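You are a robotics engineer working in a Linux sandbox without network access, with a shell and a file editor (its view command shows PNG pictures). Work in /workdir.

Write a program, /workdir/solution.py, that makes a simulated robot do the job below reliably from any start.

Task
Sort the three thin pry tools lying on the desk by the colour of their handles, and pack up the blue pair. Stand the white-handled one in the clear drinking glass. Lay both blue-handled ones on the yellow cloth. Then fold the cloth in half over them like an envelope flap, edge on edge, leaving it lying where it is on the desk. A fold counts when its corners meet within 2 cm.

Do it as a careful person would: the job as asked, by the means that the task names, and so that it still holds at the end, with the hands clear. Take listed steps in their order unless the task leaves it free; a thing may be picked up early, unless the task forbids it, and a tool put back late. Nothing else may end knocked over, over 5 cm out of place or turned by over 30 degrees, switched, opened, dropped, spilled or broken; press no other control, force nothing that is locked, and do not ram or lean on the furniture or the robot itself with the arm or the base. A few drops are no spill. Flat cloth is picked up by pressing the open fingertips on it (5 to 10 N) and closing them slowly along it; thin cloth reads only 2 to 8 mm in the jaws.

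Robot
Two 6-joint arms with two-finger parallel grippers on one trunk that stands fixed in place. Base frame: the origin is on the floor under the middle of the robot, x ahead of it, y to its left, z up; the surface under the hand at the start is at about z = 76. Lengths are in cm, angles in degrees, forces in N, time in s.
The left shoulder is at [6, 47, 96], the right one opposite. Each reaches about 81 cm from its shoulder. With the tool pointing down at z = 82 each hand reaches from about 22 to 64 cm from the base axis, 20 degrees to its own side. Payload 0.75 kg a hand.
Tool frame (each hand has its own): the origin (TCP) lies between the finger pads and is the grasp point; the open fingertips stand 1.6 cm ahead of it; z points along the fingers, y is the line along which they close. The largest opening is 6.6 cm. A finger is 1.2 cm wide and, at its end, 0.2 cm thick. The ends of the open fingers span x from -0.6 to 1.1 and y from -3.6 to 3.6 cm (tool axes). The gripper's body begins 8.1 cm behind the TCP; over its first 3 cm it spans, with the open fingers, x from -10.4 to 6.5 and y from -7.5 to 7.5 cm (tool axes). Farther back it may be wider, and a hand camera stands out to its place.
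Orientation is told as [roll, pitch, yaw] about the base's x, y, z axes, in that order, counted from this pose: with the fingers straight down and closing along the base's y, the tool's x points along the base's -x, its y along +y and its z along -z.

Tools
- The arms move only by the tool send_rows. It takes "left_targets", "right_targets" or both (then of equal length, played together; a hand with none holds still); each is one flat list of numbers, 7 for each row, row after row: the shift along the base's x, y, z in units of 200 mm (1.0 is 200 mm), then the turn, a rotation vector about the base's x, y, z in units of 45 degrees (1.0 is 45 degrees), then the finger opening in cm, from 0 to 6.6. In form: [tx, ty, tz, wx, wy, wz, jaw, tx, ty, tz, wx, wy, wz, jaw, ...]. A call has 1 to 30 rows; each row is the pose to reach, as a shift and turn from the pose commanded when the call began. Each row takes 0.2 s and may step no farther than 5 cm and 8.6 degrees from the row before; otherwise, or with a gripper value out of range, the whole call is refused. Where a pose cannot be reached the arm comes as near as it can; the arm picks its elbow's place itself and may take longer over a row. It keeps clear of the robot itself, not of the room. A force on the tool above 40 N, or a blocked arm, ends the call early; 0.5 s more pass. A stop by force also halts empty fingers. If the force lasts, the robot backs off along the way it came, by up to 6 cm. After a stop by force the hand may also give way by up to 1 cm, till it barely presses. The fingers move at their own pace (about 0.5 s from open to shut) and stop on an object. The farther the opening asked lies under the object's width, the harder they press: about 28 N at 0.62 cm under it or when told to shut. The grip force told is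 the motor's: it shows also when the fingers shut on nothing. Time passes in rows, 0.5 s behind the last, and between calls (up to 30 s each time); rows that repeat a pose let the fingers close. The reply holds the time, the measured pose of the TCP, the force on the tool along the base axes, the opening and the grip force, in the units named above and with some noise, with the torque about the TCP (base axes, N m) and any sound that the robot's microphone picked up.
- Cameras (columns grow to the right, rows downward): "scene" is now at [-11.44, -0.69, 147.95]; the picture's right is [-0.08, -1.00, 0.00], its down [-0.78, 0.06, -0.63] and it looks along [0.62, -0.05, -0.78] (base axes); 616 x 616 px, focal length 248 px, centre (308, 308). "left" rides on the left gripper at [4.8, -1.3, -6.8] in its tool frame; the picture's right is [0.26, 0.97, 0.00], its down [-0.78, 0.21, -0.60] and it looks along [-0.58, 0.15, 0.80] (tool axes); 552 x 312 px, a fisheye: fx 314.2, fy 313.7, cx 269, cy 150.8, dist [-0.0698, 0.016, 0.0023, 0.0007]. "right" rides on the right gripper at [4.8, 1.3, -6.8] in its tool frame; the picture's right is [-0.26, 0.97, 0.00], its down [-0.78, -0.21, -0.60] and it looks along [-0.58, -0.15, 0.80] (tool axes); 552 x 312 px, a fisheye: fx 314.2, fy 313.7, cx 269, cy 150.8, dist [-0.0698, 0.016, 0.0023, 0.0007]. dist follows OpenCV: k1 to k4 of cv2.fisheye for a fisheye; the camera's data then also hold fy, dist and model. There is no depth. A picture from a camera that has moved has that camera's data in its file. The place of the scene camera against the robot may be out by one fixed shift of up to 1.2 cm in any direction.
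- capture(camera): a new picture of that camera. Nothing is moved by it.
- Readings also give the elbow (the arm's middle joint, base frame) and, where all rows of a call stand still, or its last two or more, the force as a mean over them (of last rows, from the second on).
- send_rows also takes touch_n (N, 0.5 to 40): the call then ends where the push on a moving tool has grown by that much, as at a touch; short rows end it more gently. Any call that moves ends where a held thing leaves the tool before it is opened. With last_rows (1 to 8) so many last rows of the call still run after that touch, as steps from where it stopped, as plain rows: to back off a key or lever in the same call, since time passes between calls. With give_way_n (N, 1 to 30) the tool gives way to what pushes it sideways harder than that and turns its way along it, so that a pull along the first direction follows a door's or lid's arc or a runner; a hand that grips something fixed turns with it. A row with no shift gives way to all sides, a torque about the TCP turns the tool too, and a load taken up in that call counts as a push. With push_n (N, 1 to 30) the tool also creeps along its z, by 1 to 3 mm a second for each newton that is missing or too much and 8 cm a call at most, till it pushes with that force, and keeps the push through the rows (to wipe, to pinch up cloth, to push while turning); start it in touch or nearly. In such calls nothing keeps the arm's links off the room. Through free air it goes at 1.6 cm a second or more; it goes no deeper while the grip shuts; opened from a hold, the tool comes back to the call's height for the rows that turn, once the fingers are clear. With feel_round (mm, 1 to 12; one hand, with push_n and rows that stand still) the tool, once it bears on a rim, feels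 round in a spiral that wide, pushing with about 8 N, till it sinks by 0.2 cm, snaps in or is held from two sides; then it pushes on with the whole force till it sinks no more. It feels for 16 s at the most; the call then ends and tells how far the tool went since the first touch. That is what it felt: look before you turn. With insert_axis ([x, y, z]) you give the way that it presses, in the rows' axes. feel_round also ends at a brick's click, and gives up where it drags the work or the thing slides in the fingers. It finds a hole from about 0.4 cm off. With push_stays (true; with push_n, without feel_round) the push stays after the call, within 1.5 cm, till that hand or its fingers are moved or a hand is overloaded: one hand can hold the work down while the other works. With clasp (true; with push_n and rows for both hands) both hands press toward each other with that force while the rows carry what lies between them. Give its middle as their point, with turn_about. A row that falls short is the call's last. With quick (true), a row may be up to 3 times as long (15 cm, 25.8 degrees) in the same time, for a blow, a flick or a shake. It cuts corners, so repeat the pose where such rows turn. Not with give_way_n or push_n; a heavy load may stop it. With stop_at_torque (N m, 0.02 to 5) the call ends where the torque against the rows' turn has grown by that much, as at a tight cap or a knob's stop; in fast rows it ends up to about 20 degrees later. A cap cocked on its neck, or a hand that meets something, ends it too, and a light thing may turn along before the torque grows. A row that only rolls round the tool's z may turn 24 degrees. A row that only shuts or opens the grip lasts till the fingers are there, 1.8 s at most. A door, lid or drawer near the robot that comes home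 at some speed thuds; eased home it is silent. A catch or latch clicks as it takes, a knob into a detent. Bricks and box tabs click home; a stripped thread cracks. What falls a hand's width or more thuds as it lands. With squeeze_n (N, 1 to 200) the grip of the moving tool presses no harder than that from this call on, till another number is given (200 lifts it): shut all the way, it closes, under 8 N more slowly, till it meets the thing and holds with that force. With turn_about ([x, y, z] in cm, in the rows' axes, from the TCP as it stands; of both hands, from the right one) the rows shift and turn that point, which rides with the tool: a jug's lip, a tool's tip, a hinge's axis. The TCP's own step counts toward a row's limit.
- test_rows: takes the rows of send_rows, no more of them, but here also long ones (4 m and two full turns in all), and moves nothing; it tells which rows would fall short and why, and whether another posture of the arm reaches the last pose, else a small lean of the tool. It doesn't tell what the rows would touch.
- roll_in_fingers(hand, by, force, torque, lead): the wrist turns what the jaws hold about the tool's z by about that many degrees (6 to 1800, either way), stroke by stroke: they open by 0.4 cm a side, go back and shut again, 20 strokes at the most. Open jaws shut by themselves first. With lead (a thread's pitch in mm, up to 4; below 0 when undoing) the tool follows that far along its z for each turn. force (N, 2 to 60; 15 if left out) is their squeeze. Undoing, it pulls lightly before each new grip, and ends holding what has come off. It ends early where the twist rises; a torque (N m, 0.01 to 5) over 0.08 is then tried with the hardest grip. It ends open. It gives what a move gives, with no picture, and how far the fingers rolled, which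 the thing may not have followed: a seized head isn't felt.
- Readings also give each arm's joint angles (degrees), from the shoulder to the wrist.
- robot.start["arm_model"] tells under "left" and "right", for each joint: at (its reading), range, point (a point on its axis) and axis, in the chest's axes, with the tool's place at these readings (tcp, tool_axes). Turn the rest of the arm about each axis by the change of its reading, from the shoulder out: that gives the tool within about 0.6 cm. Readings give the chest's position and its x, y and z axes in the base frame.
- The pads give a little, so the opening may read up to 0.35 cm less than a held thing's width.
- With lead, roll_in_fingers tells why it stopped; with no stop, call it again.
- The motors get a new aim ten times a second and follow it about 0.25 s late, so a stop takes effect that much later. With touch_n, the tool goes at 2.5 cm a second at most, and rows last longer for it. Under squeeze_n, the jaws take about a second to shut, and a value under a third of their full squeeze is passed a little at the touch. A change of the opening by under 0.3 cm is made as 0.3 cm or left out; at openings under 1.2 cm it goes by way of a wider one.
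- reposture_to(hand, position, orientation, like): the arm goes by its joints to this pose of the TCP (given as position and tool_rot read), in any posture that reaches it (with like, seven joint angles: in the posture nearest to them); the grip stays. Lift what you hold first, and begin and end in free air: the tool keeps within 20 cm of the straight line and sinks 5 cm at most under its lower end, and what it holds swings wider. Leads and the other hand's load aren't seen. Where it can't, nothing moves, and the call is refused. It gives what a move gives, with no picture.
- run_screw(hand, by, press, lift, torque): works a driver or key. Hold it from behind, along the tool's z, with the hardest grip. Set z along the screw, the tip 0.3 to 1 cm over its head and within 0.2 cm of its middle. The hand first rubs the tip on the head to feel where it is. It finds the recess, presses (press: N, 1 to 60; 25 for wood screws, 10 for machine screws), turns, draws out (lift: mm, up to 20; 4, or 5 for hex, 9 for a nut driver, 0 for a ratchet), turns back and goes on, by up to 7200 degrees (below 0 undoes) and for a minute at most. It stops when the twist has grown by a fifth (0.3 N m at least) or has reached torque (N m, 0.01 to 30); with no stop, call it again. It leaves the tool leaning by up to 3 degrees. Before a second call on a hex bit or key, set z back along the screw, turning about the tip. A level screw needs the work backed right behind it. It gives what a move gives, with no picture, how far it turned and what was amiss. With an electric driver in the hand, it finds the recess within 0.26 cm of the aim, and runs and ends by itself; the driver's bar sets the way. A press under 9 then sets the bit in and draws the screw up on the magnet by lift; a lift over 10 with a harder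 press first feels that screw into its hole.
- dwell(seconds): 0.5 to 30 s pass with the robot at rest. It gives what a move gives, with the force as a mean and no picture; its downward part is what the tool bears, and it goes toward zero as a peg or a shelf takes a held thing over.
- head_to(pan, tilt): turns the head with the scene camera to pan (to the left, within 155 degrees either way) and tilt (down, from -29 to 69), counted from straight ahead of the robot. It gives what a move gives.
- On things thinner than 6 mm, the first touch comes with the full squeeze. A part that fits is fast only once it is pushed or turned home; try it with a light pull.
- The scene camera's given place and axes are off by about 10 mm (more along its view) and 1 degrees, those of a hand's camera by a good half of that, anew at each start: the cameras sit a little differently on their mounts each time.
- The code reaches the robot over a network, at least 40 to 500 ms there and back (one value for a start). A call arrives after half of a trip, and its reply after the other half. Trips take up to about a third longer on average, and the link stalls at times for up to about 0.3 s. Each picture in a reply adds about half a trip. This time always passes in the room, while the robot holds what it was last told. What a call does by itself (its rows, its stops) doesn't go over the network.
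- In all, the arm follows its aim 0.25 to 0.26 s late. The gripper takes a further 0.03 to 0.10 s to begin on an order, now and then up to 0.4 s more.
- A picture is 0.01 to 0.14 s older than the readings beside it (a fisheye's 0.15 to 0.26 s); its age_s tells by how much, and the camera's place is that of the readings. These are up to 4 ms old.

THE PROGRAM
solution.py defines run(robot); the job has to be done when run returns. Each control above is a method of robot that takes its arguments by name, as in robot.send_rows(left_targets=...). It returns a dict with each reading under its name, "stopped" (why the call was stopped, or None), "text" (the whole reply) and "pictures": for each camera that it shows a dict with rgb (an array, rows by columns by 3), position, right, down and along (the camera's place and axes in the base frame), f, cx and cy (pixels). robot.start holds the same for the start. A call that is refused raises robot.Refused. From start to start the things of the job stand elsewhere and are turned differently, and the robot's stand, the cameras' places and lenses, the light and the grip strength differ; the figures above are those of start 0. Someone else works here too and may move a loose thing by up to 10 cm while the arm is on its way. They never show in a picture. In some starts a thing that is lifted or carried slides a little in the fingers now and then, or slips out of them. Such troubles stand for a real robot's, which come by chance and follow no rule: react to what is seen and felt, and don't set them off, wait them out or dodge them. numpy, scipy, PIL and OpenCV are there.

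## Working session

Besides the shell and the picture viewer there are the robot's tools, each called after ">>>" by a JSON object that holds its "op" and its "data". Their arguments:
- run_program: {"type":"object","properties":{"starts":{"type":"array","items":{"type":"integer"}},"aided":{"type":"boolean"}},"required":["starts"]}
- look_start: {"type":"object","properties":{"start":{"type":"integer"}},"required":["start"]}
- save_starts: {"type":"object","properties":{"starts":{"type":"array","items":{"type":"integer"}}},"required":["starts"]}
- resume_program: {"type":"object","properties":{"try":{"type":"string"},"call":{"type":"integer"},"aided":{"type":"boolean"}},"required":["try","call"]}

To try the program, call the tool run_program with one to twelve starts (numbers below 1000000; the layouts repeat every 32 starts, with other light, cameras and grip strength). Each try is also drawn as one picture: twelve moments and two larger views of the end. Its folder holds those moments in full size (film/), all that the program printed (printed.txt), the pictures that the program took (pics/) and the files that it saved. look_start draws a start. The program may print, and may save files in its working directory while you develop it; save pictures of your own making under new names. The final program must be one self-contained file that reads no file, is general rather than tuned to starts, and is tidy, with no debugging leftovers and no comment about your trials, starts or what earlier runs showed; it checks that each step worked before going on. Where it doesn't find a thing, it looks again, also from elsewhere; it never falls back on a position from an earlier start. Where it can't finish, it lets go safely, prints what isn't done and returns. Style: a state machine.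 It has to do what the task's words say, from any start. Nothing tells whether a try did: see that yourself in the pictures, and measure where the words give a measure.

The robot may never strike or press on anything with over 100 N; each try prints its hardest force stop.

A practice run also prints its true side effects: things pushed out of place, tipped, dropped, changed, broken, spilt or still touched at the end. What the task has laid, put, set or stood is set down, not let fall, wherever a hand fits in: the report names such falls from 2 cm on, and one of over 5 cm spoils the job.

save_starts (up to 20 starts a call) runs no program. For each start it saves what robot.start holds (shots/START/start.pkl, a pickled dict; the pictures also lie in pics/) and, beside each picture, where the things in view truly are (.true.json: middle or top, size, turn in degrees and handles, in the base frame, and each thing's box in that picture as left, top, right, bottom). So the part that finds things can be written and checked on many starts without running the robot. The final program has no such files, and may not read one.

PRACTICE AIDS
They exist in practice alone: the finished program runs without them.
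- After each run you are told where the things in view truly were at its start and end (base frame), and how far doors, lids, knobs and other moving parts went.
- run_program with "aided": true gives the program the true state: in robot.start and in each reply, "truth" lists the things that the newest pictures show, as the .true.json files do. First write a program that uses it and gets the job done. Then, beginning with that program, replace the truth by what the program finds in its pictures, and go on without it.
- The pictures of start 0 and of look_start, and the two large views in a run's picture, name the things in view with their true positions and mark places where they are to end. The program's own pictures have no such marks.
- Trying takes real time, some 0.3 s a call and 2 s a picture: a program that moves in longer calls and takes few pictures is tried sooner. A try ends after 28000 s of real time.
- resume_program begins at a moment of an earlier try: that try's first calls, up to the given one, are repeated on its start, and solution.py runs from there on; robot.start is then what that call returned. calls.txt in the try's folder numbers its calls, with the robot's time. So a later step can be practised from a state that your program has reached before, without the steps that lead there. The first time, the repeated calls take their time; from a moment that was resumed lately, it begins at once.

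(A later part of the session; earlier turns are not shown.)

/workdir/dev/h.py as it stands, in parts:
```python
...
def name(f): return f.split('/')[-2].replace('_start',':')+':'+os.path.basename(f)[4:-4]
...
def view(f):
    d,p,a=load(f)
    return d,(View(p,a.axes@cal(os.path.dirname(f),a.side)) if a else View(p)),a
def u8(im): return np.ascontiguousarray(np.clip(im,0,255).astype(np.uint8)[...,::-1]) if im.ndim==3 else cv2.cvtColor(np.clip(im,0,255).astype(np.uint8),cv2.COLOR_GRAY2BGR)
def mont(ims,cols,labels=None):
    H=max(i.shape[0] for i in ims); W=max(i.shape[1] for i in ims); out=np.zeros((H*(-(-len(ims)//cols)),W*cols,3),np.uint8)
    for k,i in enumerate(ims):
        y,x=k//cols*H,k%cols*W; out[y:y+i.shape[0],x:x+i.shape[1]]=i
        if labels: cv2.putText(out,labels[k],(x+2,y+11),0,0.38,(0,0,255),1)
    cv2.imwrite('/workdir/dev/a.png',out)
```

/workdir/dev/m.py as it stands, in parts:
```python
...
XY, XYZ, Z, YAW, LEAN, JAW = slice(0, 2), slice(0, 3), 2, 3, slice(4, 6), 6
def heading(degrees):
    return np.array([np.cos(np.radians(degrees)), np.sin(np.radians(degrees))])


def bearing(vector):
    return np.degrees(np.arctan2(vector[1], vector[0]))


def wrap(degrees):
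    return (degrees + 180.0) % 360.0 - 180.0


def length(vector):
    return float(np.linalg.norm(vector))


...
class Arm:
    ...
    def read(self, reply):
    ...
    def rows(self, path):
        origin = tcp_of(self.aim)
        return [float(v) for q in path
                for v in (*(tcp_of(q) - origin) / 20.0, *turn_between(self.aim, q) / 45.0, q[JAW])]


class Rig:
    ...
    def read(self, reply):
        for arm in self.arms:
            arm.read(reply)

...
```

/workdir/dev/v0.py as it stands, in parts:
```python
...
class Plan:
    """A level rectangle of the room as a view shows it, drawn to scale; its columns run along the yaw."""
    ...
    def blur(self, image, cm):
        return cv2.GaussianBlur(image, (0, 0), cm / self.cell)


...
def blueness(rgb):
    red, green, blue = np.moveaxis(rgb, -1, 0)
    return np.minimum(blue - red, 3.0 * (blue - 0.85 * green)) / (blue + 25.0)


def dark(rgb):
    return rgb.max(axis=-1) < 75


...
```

View /workdir/dev/a.png

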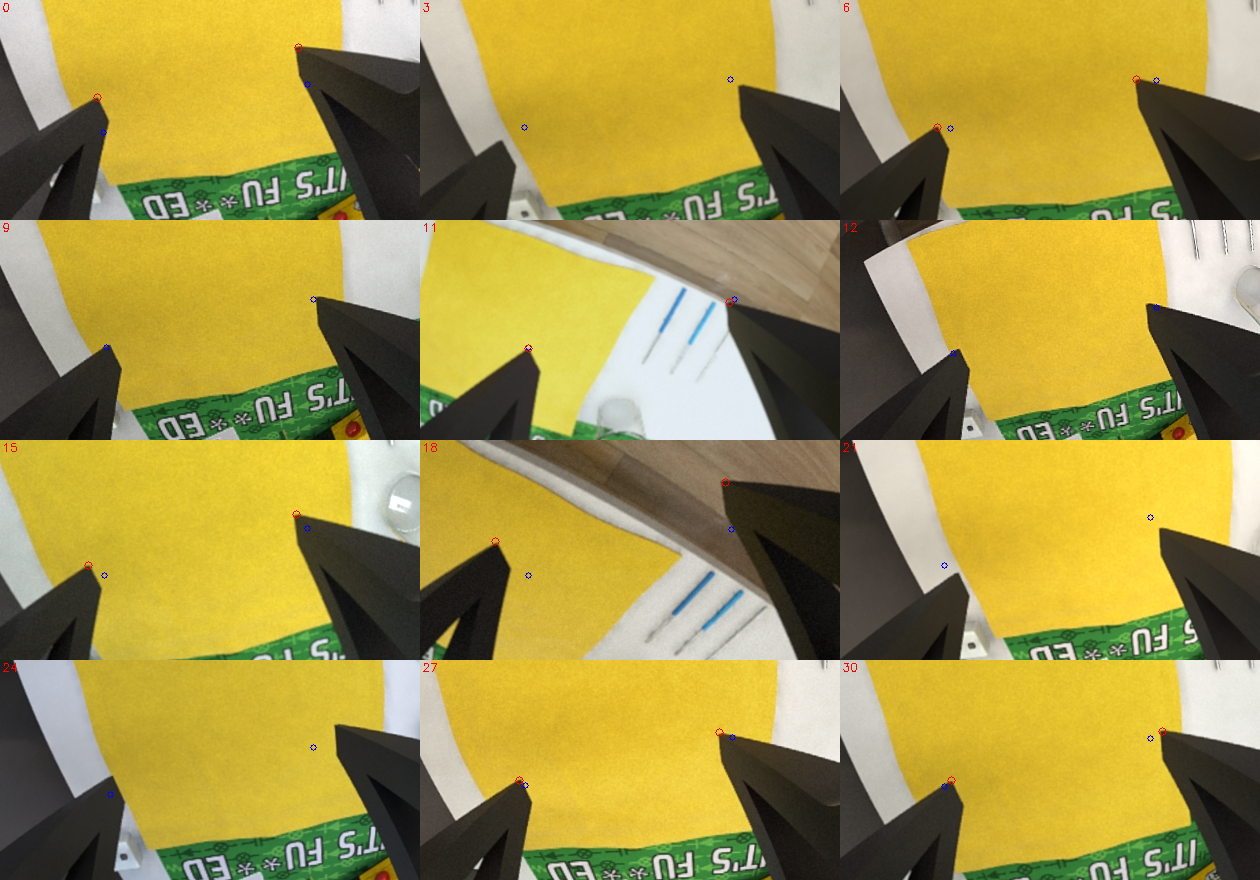

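```bash
cd /workdir; cat > dev/t4.py <<'EOF'
exec(open('/workdir/dev/h.py').read())
ims=[];lab=[]
for f in sorted(glob.glob('runs/022_*/cap_*whitehigh*'))+sorted(glob.glob('runs/022_*/cap_*survey*'))[:7]:
    d,v,a=view(f); st=int(f.split('start')[1].split('/')[0])
    T=[t for t in d['truth'] if t['name']=='pry tool']; yaw=-45 if st==11 else 0
    t=max(T,key=lambda t:heading(yaw+90)@t['centre'][:2])
    p=Plan(v,np.array(t['centre'][:2])-2*heading(yaw+90),(9,5),76.35,0.05,yaw); ims.append(u8(p.rgb*p.seen[...,None])); lab.append(name(f))
mont(ims,4,lab)
EOF
python3 dev/t4.py
```

```text
(no output)
```

View /workdir/dev/a.png

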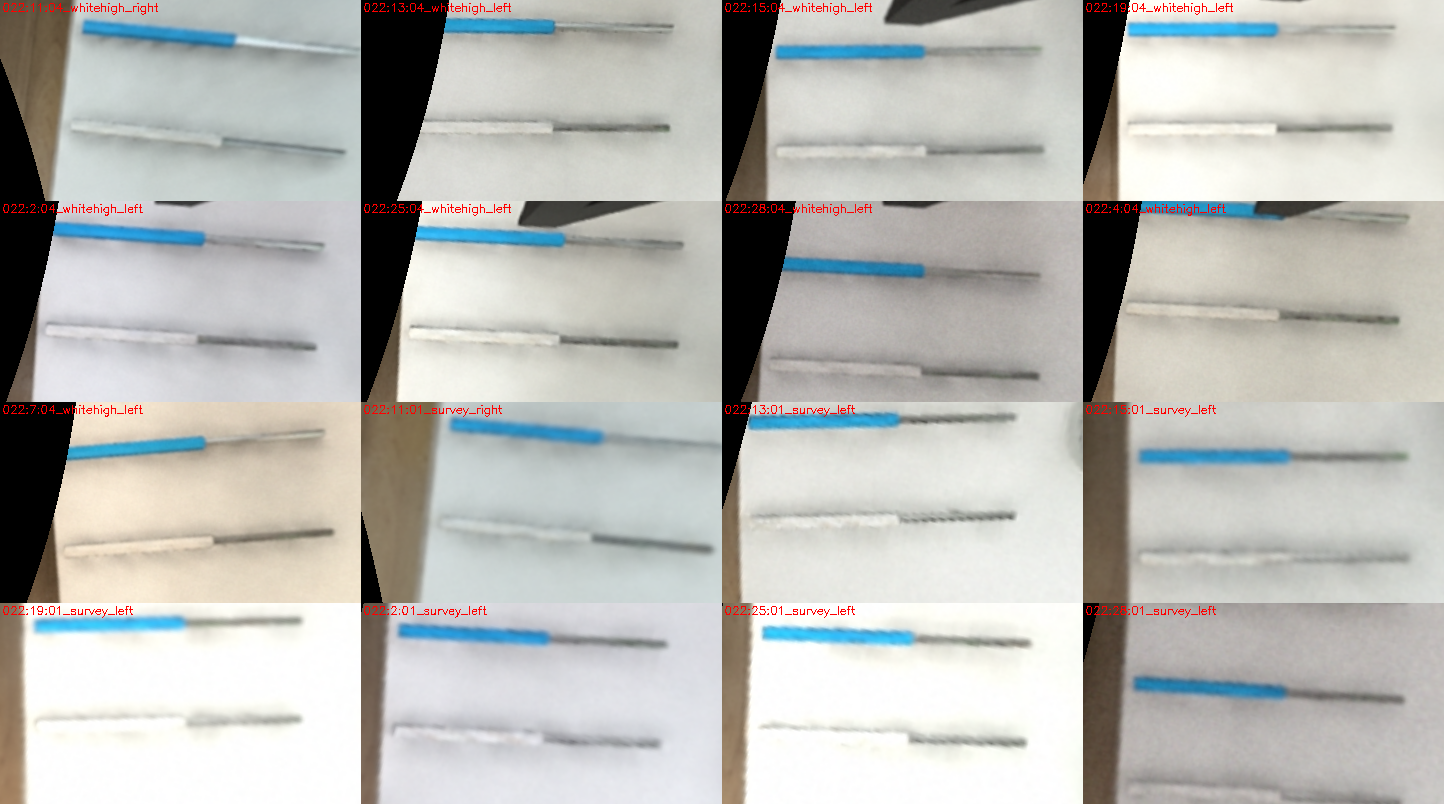

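```bash
cd /workdir; cat > dev/v1.py <<'EOF'


# ---------------------------------------------------------------- finding things

TOOL_LENGTH, HANDLE_LENGTH, TOOL_RADIUS = 13.4, 7.4, 0.35
GLASS_RADIUS, GLASS_HEIGHT, GLASS_FLOOR = 3.85, 9.2, 1.2
CLOTH_THICKNESS = 0.35


class Tool:
    """A pry tool lying flat; its yaw points from the handle to the blade."""

    def __init__(self, colour, middle, yaw, score):
        self.colour, self.middle, self.yaw, self.score = colour, np.asarray(middle, float), yaw, score

    def point(self, from_butt):
        return self.middle + (from_butt - TOOL_LENGTH / 2) * heading(self.yaw)


def thin_lines(rgb, cell):
    """How clearly, from 0 to 1, each cell lies on a thin line that runs along the rows."""
    def cells(cm):
        return int(round(cm / cell))

    def smooth(image, cm):
        return cv2.GaussianBlur(image, (1, 0), 0.01, sigmaY=cm / cell)

    light = cv2.blur(np.log(rgb[..., ::2] + 30.0), (cells(1.2) | 1, 1))
    ridge = cv2.dilate(np.abs(smooth(light, 0.07) - smooth(light, 0.35)), np.ones((cells(0.6) | 1, 1), np.uint8))
    beside = np.roll(ridge, cells(1.5), 0), np.roll(ridge, -cells(1.5), 0)
    level = smooth(light, 0.2)
    step = np.abs(np.roll(level, cells(1.0), 0) - np.roll(level, -cells(1.0), 0))
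    clear = ridge - 1.5 * np.minimum(*beside) - 0.25 * step - 0.003
    return np.clip(np.maximum(clear[..., 0], clear[..., 1]) / 0.015, 0.0, 1.0)


def blue_tools(view, centre, half, desk, cell):
    plan = Plan(view, centre, half, desk + TOOL_RADIUS, cell)
    blue = plan.blur(blueness(plan.rgb), 0.06) * plan.seen
    parts, count = ndimage.label(blue > 0.2, np.ones((3, 3)))
    tools = []
    for label, box in enumerate(ndimage.find_objects(parts), 1):
        inside = parts[box] == label
        if inside.sum() * cell ** 2 < 1.0:
            continue
        points = plan.xy[box][inside & (blue[box] > 0.45 * blue[box][inside].max())]
        middle = points.mean(axis=0)
        spread, axes = np.linalg.eigh(np.cov(points.T))
        width, extent = np.sqrt(12.0 * np.abs(spread))
        if not (4.5 < extent < 9.5 and width < 1.5):
            continue
        strip = Plan(view, middle, (11.0, 2.5), desk + TOOL_RADIUS, 0.1, bearing(axes[:, 1]))
        line = (thin_lines(strip.rgb, strip.cell) * strip.seen)[np.abs(strip.across) < 0.25].max(axis=0)
        blade = {sign: line[np.abs(sign * strip.along - extent / 2 - 3.0) < 2.3].mean() for sign in (-1, 1)}
        sign = max(blade, key=blade.get)
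        joint = middle + sign * axes[:, 1] * extent / 2
        tools.append(Tool("blue", joint - sign * axes[:, 1] * (HANDLE_LENGTH - TOOL_LENGTH / 2),
                          bearing(sign * axes[:, 1]), blade[sign] - blade[-sign]))
    return tools


def white_tool_along(view, middle, yaw, desk):
    """Fits a white-handled tool to a line seen near the given one."""
    best = None
    for turn in np.arange(-3.0, 3.1, 1.0):
        strip = Plan(view, middle, (12.0, 2.5), desk + TOOL_RADIUS, 0.05, yaw + turn)
        known = strip.seen & ~dark(strip.blur(strip.rgb, 0.3))
        light = np.log(strip.rgb[..., 2] + 30.0)
        body = np.abs(strip.along) < TOOL_LENGTH / 2
        bands = light - cv2.blur(light, (1, strip.cells(1.0) | 1))
        sharp = np.abs(cv2.blur(bands * known, (strip.cells(5.0) | 1, 1))) ** 2
        sharp = ndimage.gaussian_filter1d(sharp[:, body].mean(axis=1), 0.2 / strip.cell)
        row = np.argmax(sharp * (np.abs(strip.across) < 0.8))
        if best is None or sharp[row] > best[0]:
            best = sharp[row], strip, known, light, row, yaw + turn
    _, strip, known, light, row, yaw = best
    off = np.abs(strip.across - strip.across[row])
    known = known[off < 0.6].all(axis=0)
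    line = thin_lines(strip.rgb, strip.cell)[off < 0.15].max(axis=0)
    bar = light[off < 0.2].mean(axis=0) - light[(off > 0.38) & (off < 0.65)].mean(axis=0)
    bar = np.clip(bar / 0.06, -1.0, 1.0)
    fits = []
    for sign in (-1.0, 1.0):
        for offset in np.arange(-3.0, 3.01, 0.1):
            s = sign * (strip.along - offset) + TOOL_LENGTH / 2
            handle, blade = known & (s > 0) & (s < HANDLE_LENGTH), known & (s > HANDLE_LENGTH) & (s < TOOL_LENGTH)
            beyond = known & (np.abs(s - TOOL_LENGTH / 2 - np.sign(s) * (TOOL_LENGTH / 2 + 1.5)) < 1.2)
            if min(handle.sum(), blade.sum()) * strip.cell > 3.0:
                score = (0.3 * line[handle].mean() + 0.4 * line[blade].mean()
                         + 0.2 * (bar[handle].mean() - bar[blade].mean()) - line[beyond].sum() * strip.cell / 6.0)
                fits.append((score, sign, offset, strip.rgb[off < 0.2][:, handle].reshape(-1, 3)))
    if not fits:
        return None
    score, sign, offset, colours = max(fits, key=lambda fit: fit[0])
    colour = np.percentile(colours, 30, axis=0)
    if colour.min() < max(0.72 * colour.max(), 0.65 * np.percentile(strip.rgb[strip.seen].max(axis=1), 75)):
        return None
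    middle = middle + offset * heading(yaw) + strip.across[row] * heading(yaw + 90.0)
    return Tool("white", middle, wrap(yaw + 90.0 - 90.0 * sign), score)


def white_tools(view, centre, half, desk):
    plan = Plan(view, centre, half, desk + TOOL_RADIUS, 0.1)
    size = len(plan.along)
    usable = plan.seen & ~dark(plan.blur(plan.rgb, 0.3)) & (plan.blur(blueness(plan.rgb), 0.4) < 0.1)
    layers = np.dstack([plan.rgb, usable]).astype(np.float32)
    lines = []
    for yaw in np.arange(0.0, 180.0, 4.0):
        turn = cv2.getRotationMatrix2D((size // 2, size // 2), yaw, 1.0)
        turned = cv2.warpAffine(layers, turn, (size, size), borderMode=cv2.BORDER_CONSTANT)
        line = thin_lines(turned[..., :3], plan.cell) * cv2.erode(turned[..., 3], np.ones((9, 1), np.uint8))
        score = (2.0 * cv2.blur(line, (plan.cells(TOOL_LENGTH), 5))
                 - 1.3 * cv2.blur(line, (plan.cells(1.3 * TOOL_LENGTH), 5)))
        for _ in range(2):
            _, peak, _, (column, row) = cv2.minMaxLoc(score)
            middle = centre + plan.along[column] * heading(yaw) + plan.across[row] * heading(yaw + 90.0)
            lines.append((peak, middle, yaw))
            cv2.circle(score, (column, row), plan.cells(3.0), 0.0, -1)
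    distinct = []
    for peak, middle, yaw in sorted(lines, key=lambda found: -found[0]):
        if peak > 0.35 and len(distinct) < 6 and all(length(middle - other) > 2.0 for other, _ in distinct):
            distinct.append((middle, yaw))
    tools = [white_tool_along(view, middle, yaw, desk) for middle, yaw in distinct]
    return sorted((tool for tool in tools if tool), key=lambda tool: -tool.score)


def find_glass(view, centre, half, desk):
    """The middle of the ring that looks most like the glass's rim, and how much of the ring shows."""
    plan = Plan(view, centre, half + GLASS_RADIUS + 0.5, desk + GLASS_HEIGHT, 0.1)
    light = np.log(plan.rgb[..., 1] + 30.0)
    known = (plan.seen & ~ndimage.binary_dilation(dark(plan.blur(plan.rgb, 0.35)), iterations=4)).astype(np.float32)
    light = plan.blur(light, 0.09)
    xx, yy, xy = (cv2.Sobel(light, cv2.CV_32F, *order, ksize=3) / 4.0 for order in ((2, 0), (0, 2), (1, 1)))
    margin = plan.cells(GLASS_RADIUS + 0.5)
    angles = np.arange(0.0, 360.0, 5.0)
    ridges = []
    for c, s in map(heading, angles[:len(angles) // 2]):
        across = c * c * xx + 2 * c * s * xy + s * s * yy
        along = s * s * xx - 2 * c * s * xy + c * c * yy
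        ridges.append(np.clip((across - 2.0 * np.abs(along)) / 0.012, 0.0, 1.0) * known)
    best = (None, 0.0)
    for radius in GLASS_RADIUS + np.arange(-0.3, 0.31, 0.075):
        votes = weight = 0.0
        for index, angle in enumerate(angles):
            dx, dy = np.round(radius / plan.cell * heading(angle)).astype(int)
            part = np.s_[margin + dy:len(light) - margin + dy, margin + dx:len(light) - margin + dx]
            votes = votes + ridges[index % len(ridges)][part]
            weight = weight + known[part]
        share = votes / np.maximum(weight, 0.7 * len(angles))
        row, column = np.unravel_index(np.argmax(share), share.shape)
        if share[row, column] > best[1]:
            best = (plan.xy[margin + row, margin + column], float(share[row, column]))
    return best
EOF
cat > dev/t5.py <<'EOF'
exec(open('/workdir/dev/h.py').read())
for f in sorted(sum((glob.glob('runs/02[12]_*/cap_*%s*'%k) for k in sys.argv[1].split(',')),[])):
    d,v,a=view(f); st=int(f.split('start')[1].split('/')[0]); yaw=-45 if st==11 else 0
    if a is None: continue
    T=[t for t in d['truth'] if t['name']=='pry tool']; T.sort(key=lambda t:-heading(yaw+90)@t['centre'][:2])
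    t0=time.time(); c=a.at[XY]+5*heading(a.at[YAW]); half=24 if 'survey' in f else 14
    W=white_tools(v,c,half,76); B=blue_tools(v,c,half,76,0.1)
    def fm(t):
        n=min(T,key=lambda u:length(u['centre'][:2]-t.middle)); return f"{t.score:.2f}#{T.index(n)}{(t.middle-n['centre'][:2]).round(1)}{wrap(t.yaw-yaw):.0f}"
    print(name(f),'W',*map(fm,W),'| B',*map(fm,B),f'{time.time()-t0:.1f}s')
EOF
python3 dev/t5.py survey,whitehigh,whitelow
```

```text
021:21:01_survey_left W 0.97#0[1.1 1.4]1 0.65#0[1.3 1.1]5 0.65#2[21.1 -3.8]-1 | B 1.00#2[1.2 1.3]1 1.00#1[1.2 1.3]2 0.8s
021:21:02_survey_left W | B 0.8s
021:21:03_whitehigh_left W 1.08#0[1.2 0.8]1 1.07#0[1.2 0.9]1 0.98#0[1.2 0.9]-1 0.07#1[15.4 -1.6]95 0.05#1[14.7 -1.6]95 0.03#0[14.4 11. ]-95 | B 0.15#2[1. 1.]1 1.00#1[0.9 0.9]1 0.5s
021:21:05_whitelow_left W 0.95#0[0.8 0.5]0 0.94#0[0.9 0.6]-1 0.94#0[1.  0.5]-1 0.43#0[-6.6  7.9]-90 0.43#0[-6.6  7.9]-90 | B 0.01#2[0.6 0.7]0 0.00#1[-1.4  0.6]1 0.5s
021:6:01_survey_left W 0.60#0[1.5 0. ]5 | B 1.00#2[1.8 0.1]2 1.00#1[1.8 0.2]2 0.8s
021:6:02_survey_left W 0.59#2[31.6 -3.5]179 | B 0.8s
021:6:03_whitehigh_left W 1.06#0[1.6 0.1]1 0.72#0[1.7 0.4]-5 0.70#0[ 1.8 -0.1]5 0.03#2[14.1  0.8]95 0.02#0[15.3 -0.1]-91 0.02#0[14.   9.7]-93 | B 0.27#2[ 1.3 -0. ]0 1.00#1[1.2 0. ]1 0.5s
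021:6:05_whitelow_left W 0.98#0[ 0.8 -0.2]1 0.89#0[ 0.9 -0.1]-1 0.73#0[-7.  10.4]93 | B 0.00#2[ 0.9 -0.3]-0 0.22#1[-1.6 -0.2]1 0.5s
022:11:01_survey_right W 0.90#0[ 1.4 -1.7]4 0.32#2[-0.6 -6.6]-178 0.31#2[-1.1 -6.1]0 0.00#2[  6.8 -13.6]2 | B 1.00#2[ 1.8 -2.3]5 0.98#1[ 1.5 -1.9]5 0.8s
022:11:04_whitehigh_right W 0.99#0[ 0.9 -1. ]6 0.88#0[ 1. -1.]4 0.79#2[-6. -0.]102 0.04#0[ 15.9 -12.9]140 | B 1.00#1[ 1.4 -1.5]5 0.5s
022:11:06_whitelow_right W 0.96#0[ 0.8 -0.6]7 0.96#0[ 0.7 -0.5]7 0.78#1[ 2.9 -1.2]-4 0.61#1[ 7.  -6.1]176 0.02#0[ 13.5 -11.6]-40 | B 0.13#2[-3.1  2.4]-176 0.5s
022:13:01_survey_left W 0.74#0[-0.9 -1.3]1 0.35#2[10.5 -6.6]-3 | B 1.00#2[-0.9 -1.1]-1 1.00#1[-0.9 -1.1]-1 0.9s
022:13:04_whitehigh_left W 1.08#0[-0.1 -0.7]1 0.71#0[ 0.3 -0.9]5 0.69#2[13.6  1.1]-11 0.25#1[10.2 -2.4]-21 | B 1.00#1[-0.1 -0.7]1 0.5s
022:13:06_whitelow_left W 1.08#0[0.3 0.1]1 1.06#0[0.3 0.2]-1 | B 0.4s
022:15:01_survey_left W 1.03#2[ -5.4 -22.2]83 0.93#0[0.6 0.7]1 0.56#1[17.3  1.6]13 | B 0.99#2[0.4 0.7]-0 0.98#1[0.5 0.7]-0 0.9s
022:15:04_whitehigh_left W 0.96#0[0.5 0.5]1 0.95#0[0.5 0.4]1 0.79#0[0.6 0.2]5 0.37#1[12.3  0.4]-5 | B 0.00#2[-0.1  0.7]-0 1.00#1[0.4 0.6]-0 0.5s
022:15:06_whitelow_left W 1.01#0[0.6 0.3]-1 0.82#0[0.6 0.2]1 0.41#0[-2.7 -0.4]9 0.22#0[-6.6  7. ]-91 0.01#0[13.9  8.5]-94 | B 0.02#2[0.3 0.5]-0 0.00#1[-1.6  0.4]-1 0.5s
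022:19:01_survey_left W 0.70#0[-0.5 -1.2]1 | B 1.00#2[-0.7 -1. ]-1 1.00#1[-0.5 -1. ]-1 0.9s
022:19:04_whitehigh_left W 0.93#0[-0.1 -0.7]1 0.91#0[-0.2 -0.7]1 0.77#0[-0.1 -0.9]5 | B 0.00#2[-0.1 -0.6]0 1.00#1[-0.  -0.5]0 0.5s
022:19:06_whitelow_left W 1.02#0[0.2 0. ]-1 0.82#0[ 0.2 -0.1]1 0.80#0[ 0.1 -0.1]1 0.47#0[-7.1  7. ]-90 0.32#0[-7.   9.4]93 0.11#0[-7.  11.4]-90 | B 0.07#2[0.3 0. ]0 0.16#1[-1.2  0.1]-0 0.5s
022:2:01_survey_left W 0.75#0[-0.6 -0.4]5 0.75#0[-0.7 -0.4]5 | B 0.99#2[-0.1 -0.3]3 1.00#1[-0.4 -0.3]3 0.9s
022:2:04_whitehigh_left W 0.92#0[ 0.1 -0.2]5 0.91#0[ 0.1 -0.2]5 0.63#0[0.9 0.1]-1 0.03#0[14.6  5.4]-95 0.03#2[15.   1.9]94 0.02#2[15.1  2. ]95 | B 0.03#2[-0.8 -0.3]4 1.00#1[ 0.5 -0.2]4 0.5s
022:2:06_whitelow_left W 1.03#0[0.4 0.2]3 0.78#0[-8.1 16.4]-93 0.72#0[ 0.6 -0. ]9 0.69#0[-8.  12.3]97 0.60#0[-7.7  9.6]-86 | B 0.00#2[ 0.3 -0. ]4 0.34#1[-2.  -0.1]4 0.5s
022:25:01_survey_left W 0.70#0[-0.4 -0.5]5 | B 0.99#2[-0.  -0.2]2 0.97#1[-0.2 -0.3]2 0.9s
022:25:04_whitehigh_left W 1.01#0[ 0.1 -0. ]2 0.99#0[ 0.1 -0.1]3 0.78#0[ 0.2 -0.2]5 0.05#0[15.4  7.5]91 | B 0.00#2[-0.2 -0.1]3 1.00#1[ 0.4 -0.1]3 0.5s
022:25:06_whitelow_left W 1.04#0[0.4 0.1]2 1.04#0[0.4 0.1]3 0.83#0[-7.7 11.1]97 0.66#0[1.2 0.3]-1 0.37#0[-7.5 10.2]93 | B 0.00#2[0.5 0.1]3 0.06#1[-1.7  0. ]3 0.5s
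022:28:01_survey_left W 0.81#0[0.2 2.5]5 | B 0.98#2[0.5 2.4]4 1.00#1[0.3 2.4]4 0.8s
022:28:04_whitehigh_left W 1.01#0[0.2 1.5]3 1.01#0[0.2 1.5]2 0.82#0[0.3 1.3]5 0.07#1[16.3 -1.9]93 0.05#1[16.1 -1.9]91 | B 0.02#2[-1.2  1.5]3 1.00#1[0.3 1.5]3 0.5s
022:28:06_whitelow_left W 1.06#0[0.6 1. ]3 0.78#0[0.7 0.9]5 0.71#0[0.7 0.8]9 0.63#0[6.9 1. ]175 0.51#0[-7.1  9.7]93 0.05#0[14.3  6.5]-95 | B 0.01#2[0.2 1.3]4 0.5s
022:4:01_survey_left W 1.05#0[-1.2 -2.4]1 | B 1.00#2[-0.8 -2.4]1 0.99#1[-1.  -2.4]1 0.9s
022:4:04_whitehigh_left W 1.05#0[ 0.1 -1.4]3 0.77#0[ 0.2 -1.5]5 0.16#0[15.3  2.4]-95 0.16#1[15.  -0.1]90 0.14#1[15.   1.5]89 0.10#0[15.6  5.1]-95 | B 0.00#2[ 0.8 -1.8]3 0.20#1[-0.7 -1.5]4 0.5s
022:4:06_whitelow_left W 0.99#0[ 0.4 -0.5]3 0.99#0[ 0.4 -0.6]3 0.76#0[ 0.7 -0.3]-1 0.69#0[-7.8  9. ]-86 0.38#0[-7.9 10.5]-86 | B 0.11#2[ 1.5 -1.2]4 0.00#1[-1.  -0.8]3 0.5s
022:7:01_survey_left W 0.88#0[ 2.3 -0.5]-2 | B 0.97#2[ 1.4 -0.4]-4 0.95#1[ 1.7 -0.4]-3 0.9s
022:7:04_whitehigh_left W 1.04#0[ 1. -0.]-4 1.00#0[ 1.1 -0.1]-3 0.80#0[ 1.5 -0.4]1 0.11#1[15.5 -0.5]95 | B 1.00#1[0.5 0.1]-5 0.5s
022:7:06_whitelow_left W 0.72#0[ 0.2 -3.4]1 0.63#0[ 3.9 -3.3]-175 0.54#0[ 6.1 -3.4]179 | B 0.00#2[-0.4 -0.2]-7 0.5s
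```

```bash
cd /workdir; ls; ls dev; wc -l dev/*.py
```

```text
dev
pics
runs
shots
solution.py
start0
a.png
cam.py
caps.py
e1.py
e10.py
e11.py
e12.py
e13.py
e14.py
e15.py
e2.py
e3.py
e4.py
e5.py
e6.py
e7.py
e8.py
e9.py
g1.py
g2.py
h.py
lg.sh
lib0.py
lib1.py
m.py
m0.png
m1.png
m2.png
mk.sh
mont.py
mont2.py
quiet.py
summ.py
t1.py
t2.py
t3.py
t4.py
t5.py
tick
v0.py
v1.py
   24 dev/cam.py
   13 dev/caps.py
   29 dev/e1.py
   35 dev/e10.py
   28 dev/e11.py
   28 dev/e12.py
   29 dev/e13.py
   14 dev/e14.py
   13 dev/e15.py
   17 dev/e2.py
   17 dev/e3.py
   28 dev/e4.py
   21 dev/e5.py
    7 dev/e6.py
   29 dev/e7.py
   33 dev/e8.py
   33 dev/e9.py
  103 dev/g1.py
   91 dev/g2.py
   31 dev/h.py
   49 dev/lib0.py
  107 dev/lib1.py
  210 dev/m.py
   14 dev/mont.py
   15 dev/mont2.py
    8 dev/quiet.py
   21 dev/summ.py
   18 dev/t1.py
   44 dev/t2.py
   12 dev/t3.py
    8 dev/t4.py
   10 dev/t5.py
   87 dev/v0.py
  153 dev/v1.py
 1379 total
```

```bash
cd /workdir; cat dev/m.py
```

```text
import cv2
import numpy as np
from scipy import ndimage, optimize
from scipy.spatial.transform import Rotation


# ---------------------------------------------------------------- geometry

DOWN = np.diag([-1.0, 1.0, -1.0])       # tool axes with the fingers straight down
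FINGERTIP = np.array([0.0, 0.0, 1.6])   # between the fingertips, in the tool frame
HAND_LENGTH = 21.6                      # from the wrist to the fingertips
REACH = 58.0                            # from the shoulder to the wrist, arm not stretched
OPEN = 6.6

# A pose is one vector: fingertips x, y, z; yaw; lean of the fingers toward x and y; jaw.
XY, XYZ, Z, YAW, LEAN, JAW = slice(0, 2), slice(0, 3), 2, 3, slice(4, 6), 6


def heading(degrees):
    return np.array([np.cos(np.radians(degrees)), np.sin(np.radians(degrees))])


def bearing(vector):
    return np.degrees(np.arctan2(vector[1], vector[0]))


def wrap(degrees):
    return (degrees + 180.0) % 360.0 - 180.0


def length(vector):
    return float(np.linalg.norm(vector))


def pose(xy, z, yaw, lean=(0.0, 0.0), jaw=OPEN):
    return np.array([xy[0], xy[1], z, yaw, lean[0], lean[1], jaw], float)


def changed(q, xy=None, z=None, yaw=None, lean=None, jaw=None):
    q = q.copy()
    for part, value in ((XY, xy), (Z, z), (YAW, yaw), (LEAN, lean), (JAW, jaw)):
        if value is not None:
            q[part] = value
    return q


def leaning(lean):
    return Rotation.from_rotvec([lean[1], -lean[0], 0.0], degrees=True).as_matrix()


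def axes_of(q):
    return leaning(q[LEAN]) @ Rotation.from_euler("z", q[YAW], degrees=True).as_matrix() @ DOWN


def tcp_of(q):
    return q[XYZ] - axes_of(q) @ FINGERTIP


def turn_between(a, b):
    return Rotation.from_matrix(axes_of(b) @ axes_of(a).T).as_rotvec(degrees=True)


def glide(a, b, step=3.0, turn=7.0):
    """Evenly spaced poses after a, up to b."""
    rows = max(length(tcp_of(b) - tcp_of(a)) / step,
               (abs(b[YAW] - a[YAW]) + length(b[LEAN] - a[LEAN])) / turn, 1.0)
    return list(np.linspace(a, b, int(np.ceil(rows)) + 1)[1:])


# ---------------------------------------------------------------- arms

class Setback(Exception):
    """A step did not work; the job goes on from a new look."""


class Arm:
    def __init__(self, side, start):
        self.side = side
        self.shoulder = (np.array(start["chest position"])
                         + np.array(start["chest axes"]).T @ start["arm_model"][side]["point"][1])
        self.holds = None
        self.aim = pose((0.0, 0.0), 0.0, 0.0)
        self.read(start)
        self.aim = changed(self.at, jaw=min(self.gap, OPEN))
        self.eye = self.axes.T @ (np.array(start["pictures"][side]["position"]) - self.tcp)

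    def read(self, reply):
        side = self.side
        self.tcp = np.array(reply[side + "_position"], float)
        self.axes = Rotation.from_euler("xyz", reply[side + "_tool_rot"], degrees=True).as_matrix() @ DOWN
        self.gap = reply[side + "_finger_gap"]
        self.force = np.array(reply.get(side + "_mean force", reply[side + "_ft_force"]), float)
        fingers = self.axes[:, 2]
        lean = np.degrees(np.arccos(np.clip(-fingers[2], -1, 1))) * heading(bearing(fingers))
        yaw = bearing((leaning(lean).T @ self.axes @ DOWN)[:, 0])
        tip = self.tcp + self.axes @ FINGERTIP
        self.at = pose(tip, tip[2], self.aim[YAW] + wrap(yaw - self.aim[YAW]), lean, self.aim[JAW])

    def wrist(self, q):
        return q[XYZ] - HAND_LENGTH * axes_of(q)[:, 2]

    def stretch(self, q):
        return length(self.wrist(q) - self.shoulder)

    def twist(self, q):
        """How far the pose turns the hand from the middle of the wrist's range."""
        return wrap(q[YAW] - bearing(self.wrist(q) - self.shoulder))

    def unwound(self, q):
        """The same pose with its yaw counted the way the wrist can get there."""
        return changed(q, yaw=bearing(self.wrist(q) - self.shoulder) + self.twist(q))

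    def viewpoint(self, point, distance, yaw, off_fingers=27.0, jaw=OPEN):
        """The steepest pose in reach whose camera sees the point so many degrees off the fingers' axis."""
        ray = np.array([-np.sin(np.radians(off_fingers)), -self.eye[1] / 10.0, np.cos(np.radians(off_fingers))])
        for slant in range(16, 52, 3):
            q = pose((0.0, 0.0), 0.0, yaw, (slant - off_fingers) * heading(yaw), jaw)
            q[XYZ] = point - axes_of(q) @ (self.eye - FINGERTIP + distance * ray)
            if self.stretch(q) < REACH - 1.0:
                break
        return self.unwound(q)

    def rows(self, path):
        origin = tcp_of(self.aim)
        return [float(v) for q in path
                for v in (*(tcp_of(q) - origin) / 20.0, *turn_between(self.aim, q) / 45.0, q[JAW])]


class Rig:
    """Moves the arms and keeps track of what they were last told."""

    def __init__(self, robot):
        self.robot = robot
        self.arms = [Arm(side, robot.start) for side in ("left", "right")]

    def read(self, reply):
        for arm in self.arms:
            arm.read(reply)

    def can_follow(self, arm, path):
        picks = np.unique(np.linspace(0, len(path) - 1, 30).round().astype(int))
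        try:
            reply = self.robot.test_rows(**{arm.side + "_targets": arm.rows([path[i] for i in picks])})
        except self.robot.Refused:
            return False
        return "fall short" not in reply["text"]

    def play(self, paths):
        """Plays one list of poses for each arm, all together."""
        count = max(len(path) for path in paths.values())
        paths = {arm: path + path[-1:] * (count - len(path)) for arm, path in paths.items()}
        for first in range(0, count, 30):
            parts = {arm: path[first:first + 30] for arm, path in paths.items()}
            reply = self.robot.send_rows(**{arm.side + "_targets": arm.rows(part) for arm, part in parts.items()})
            for arm, part in parts.items():
                arm.aim = part[-1].copy()
            self.read(reply)
            trouble = reply["stopped"] or next((key for key in reply if "out of reach" in key), None)
            if trouble:
                for arm in parts:
                    arm.aim = arm.at.copy()
                raise Setback(trouble)

    def move(self, arm, *poses, step=3.0, rest=0):
        path = [arm.aim]
        for q in poses:
            path += glide(path[-1], q, step)
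        self.play({arm: path[1:] + path[-1:] * rest})

    def shift(self, arm, by, step=3.0, rest=0):
        q = arm.aim.copy()
        q[XYZ] += by
        self.move(arm, q, step=step, rest=rest)

    def route(self, arm, q, height):
        """Up to the height, across, and down to the pose."""
        q = arm.unwound(q)
        stops = [changed(arm.aim, z=max(arm.aim[Z], height)), changed(q, z=max(q[Z], height)), q]
        path = [arm.aim]
        for stop in stops:
            if length(stop - path[-1]) > 1e-6:
                path += glide(path[-1], stop)
        return path[1:] or [q]

    def travel(self, arm, q, height):
        self.play({arm: self.route(arm, q, height)})

    def settle(self, arm, goal, step=1.0):
        """Brings the fingertips to a point, making up for the arm's lag."""
        self.shift(arm, np.asarray(goal) - arm.at[XYZ], step)

    def press(self, arm, force, surface):
        """Lowers the hand in small steps until it bears on the surface; returns the height of the touch."""
        self.shift(arm, (0, 0, -0.3), rest=2)
        free_force, free_lag = arm.force[2], arm.at[Z] - arm.aim[Z]
        for _ in range(16):
            self.shift(arm, (0, 0, -0.3), rest=2)
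            lag = arm.at[Z] - arm.aim[Z]
            if lag - free_lag < 0.08 or arm.at[Z] > surface + 1.2:
                free_force, free_lag = min(arm.force[2], free_force + 1.0), lag
            elif arm.force[2] - free_force > force - 1.5:
                return arm.at[Z]
        raise Setback("no touch where the desk should be")

    def grip(self, arm, jaws):
        """Goes through finger openings without moving the hand."""
        try:
            self.play({arm: [changed(arm.aim, jaw=jaw) for jaw in jaws]})
        except Setback:
            self.play({arm: [changed(arm.aim, jaw=jaws[-1])] * 4})
```

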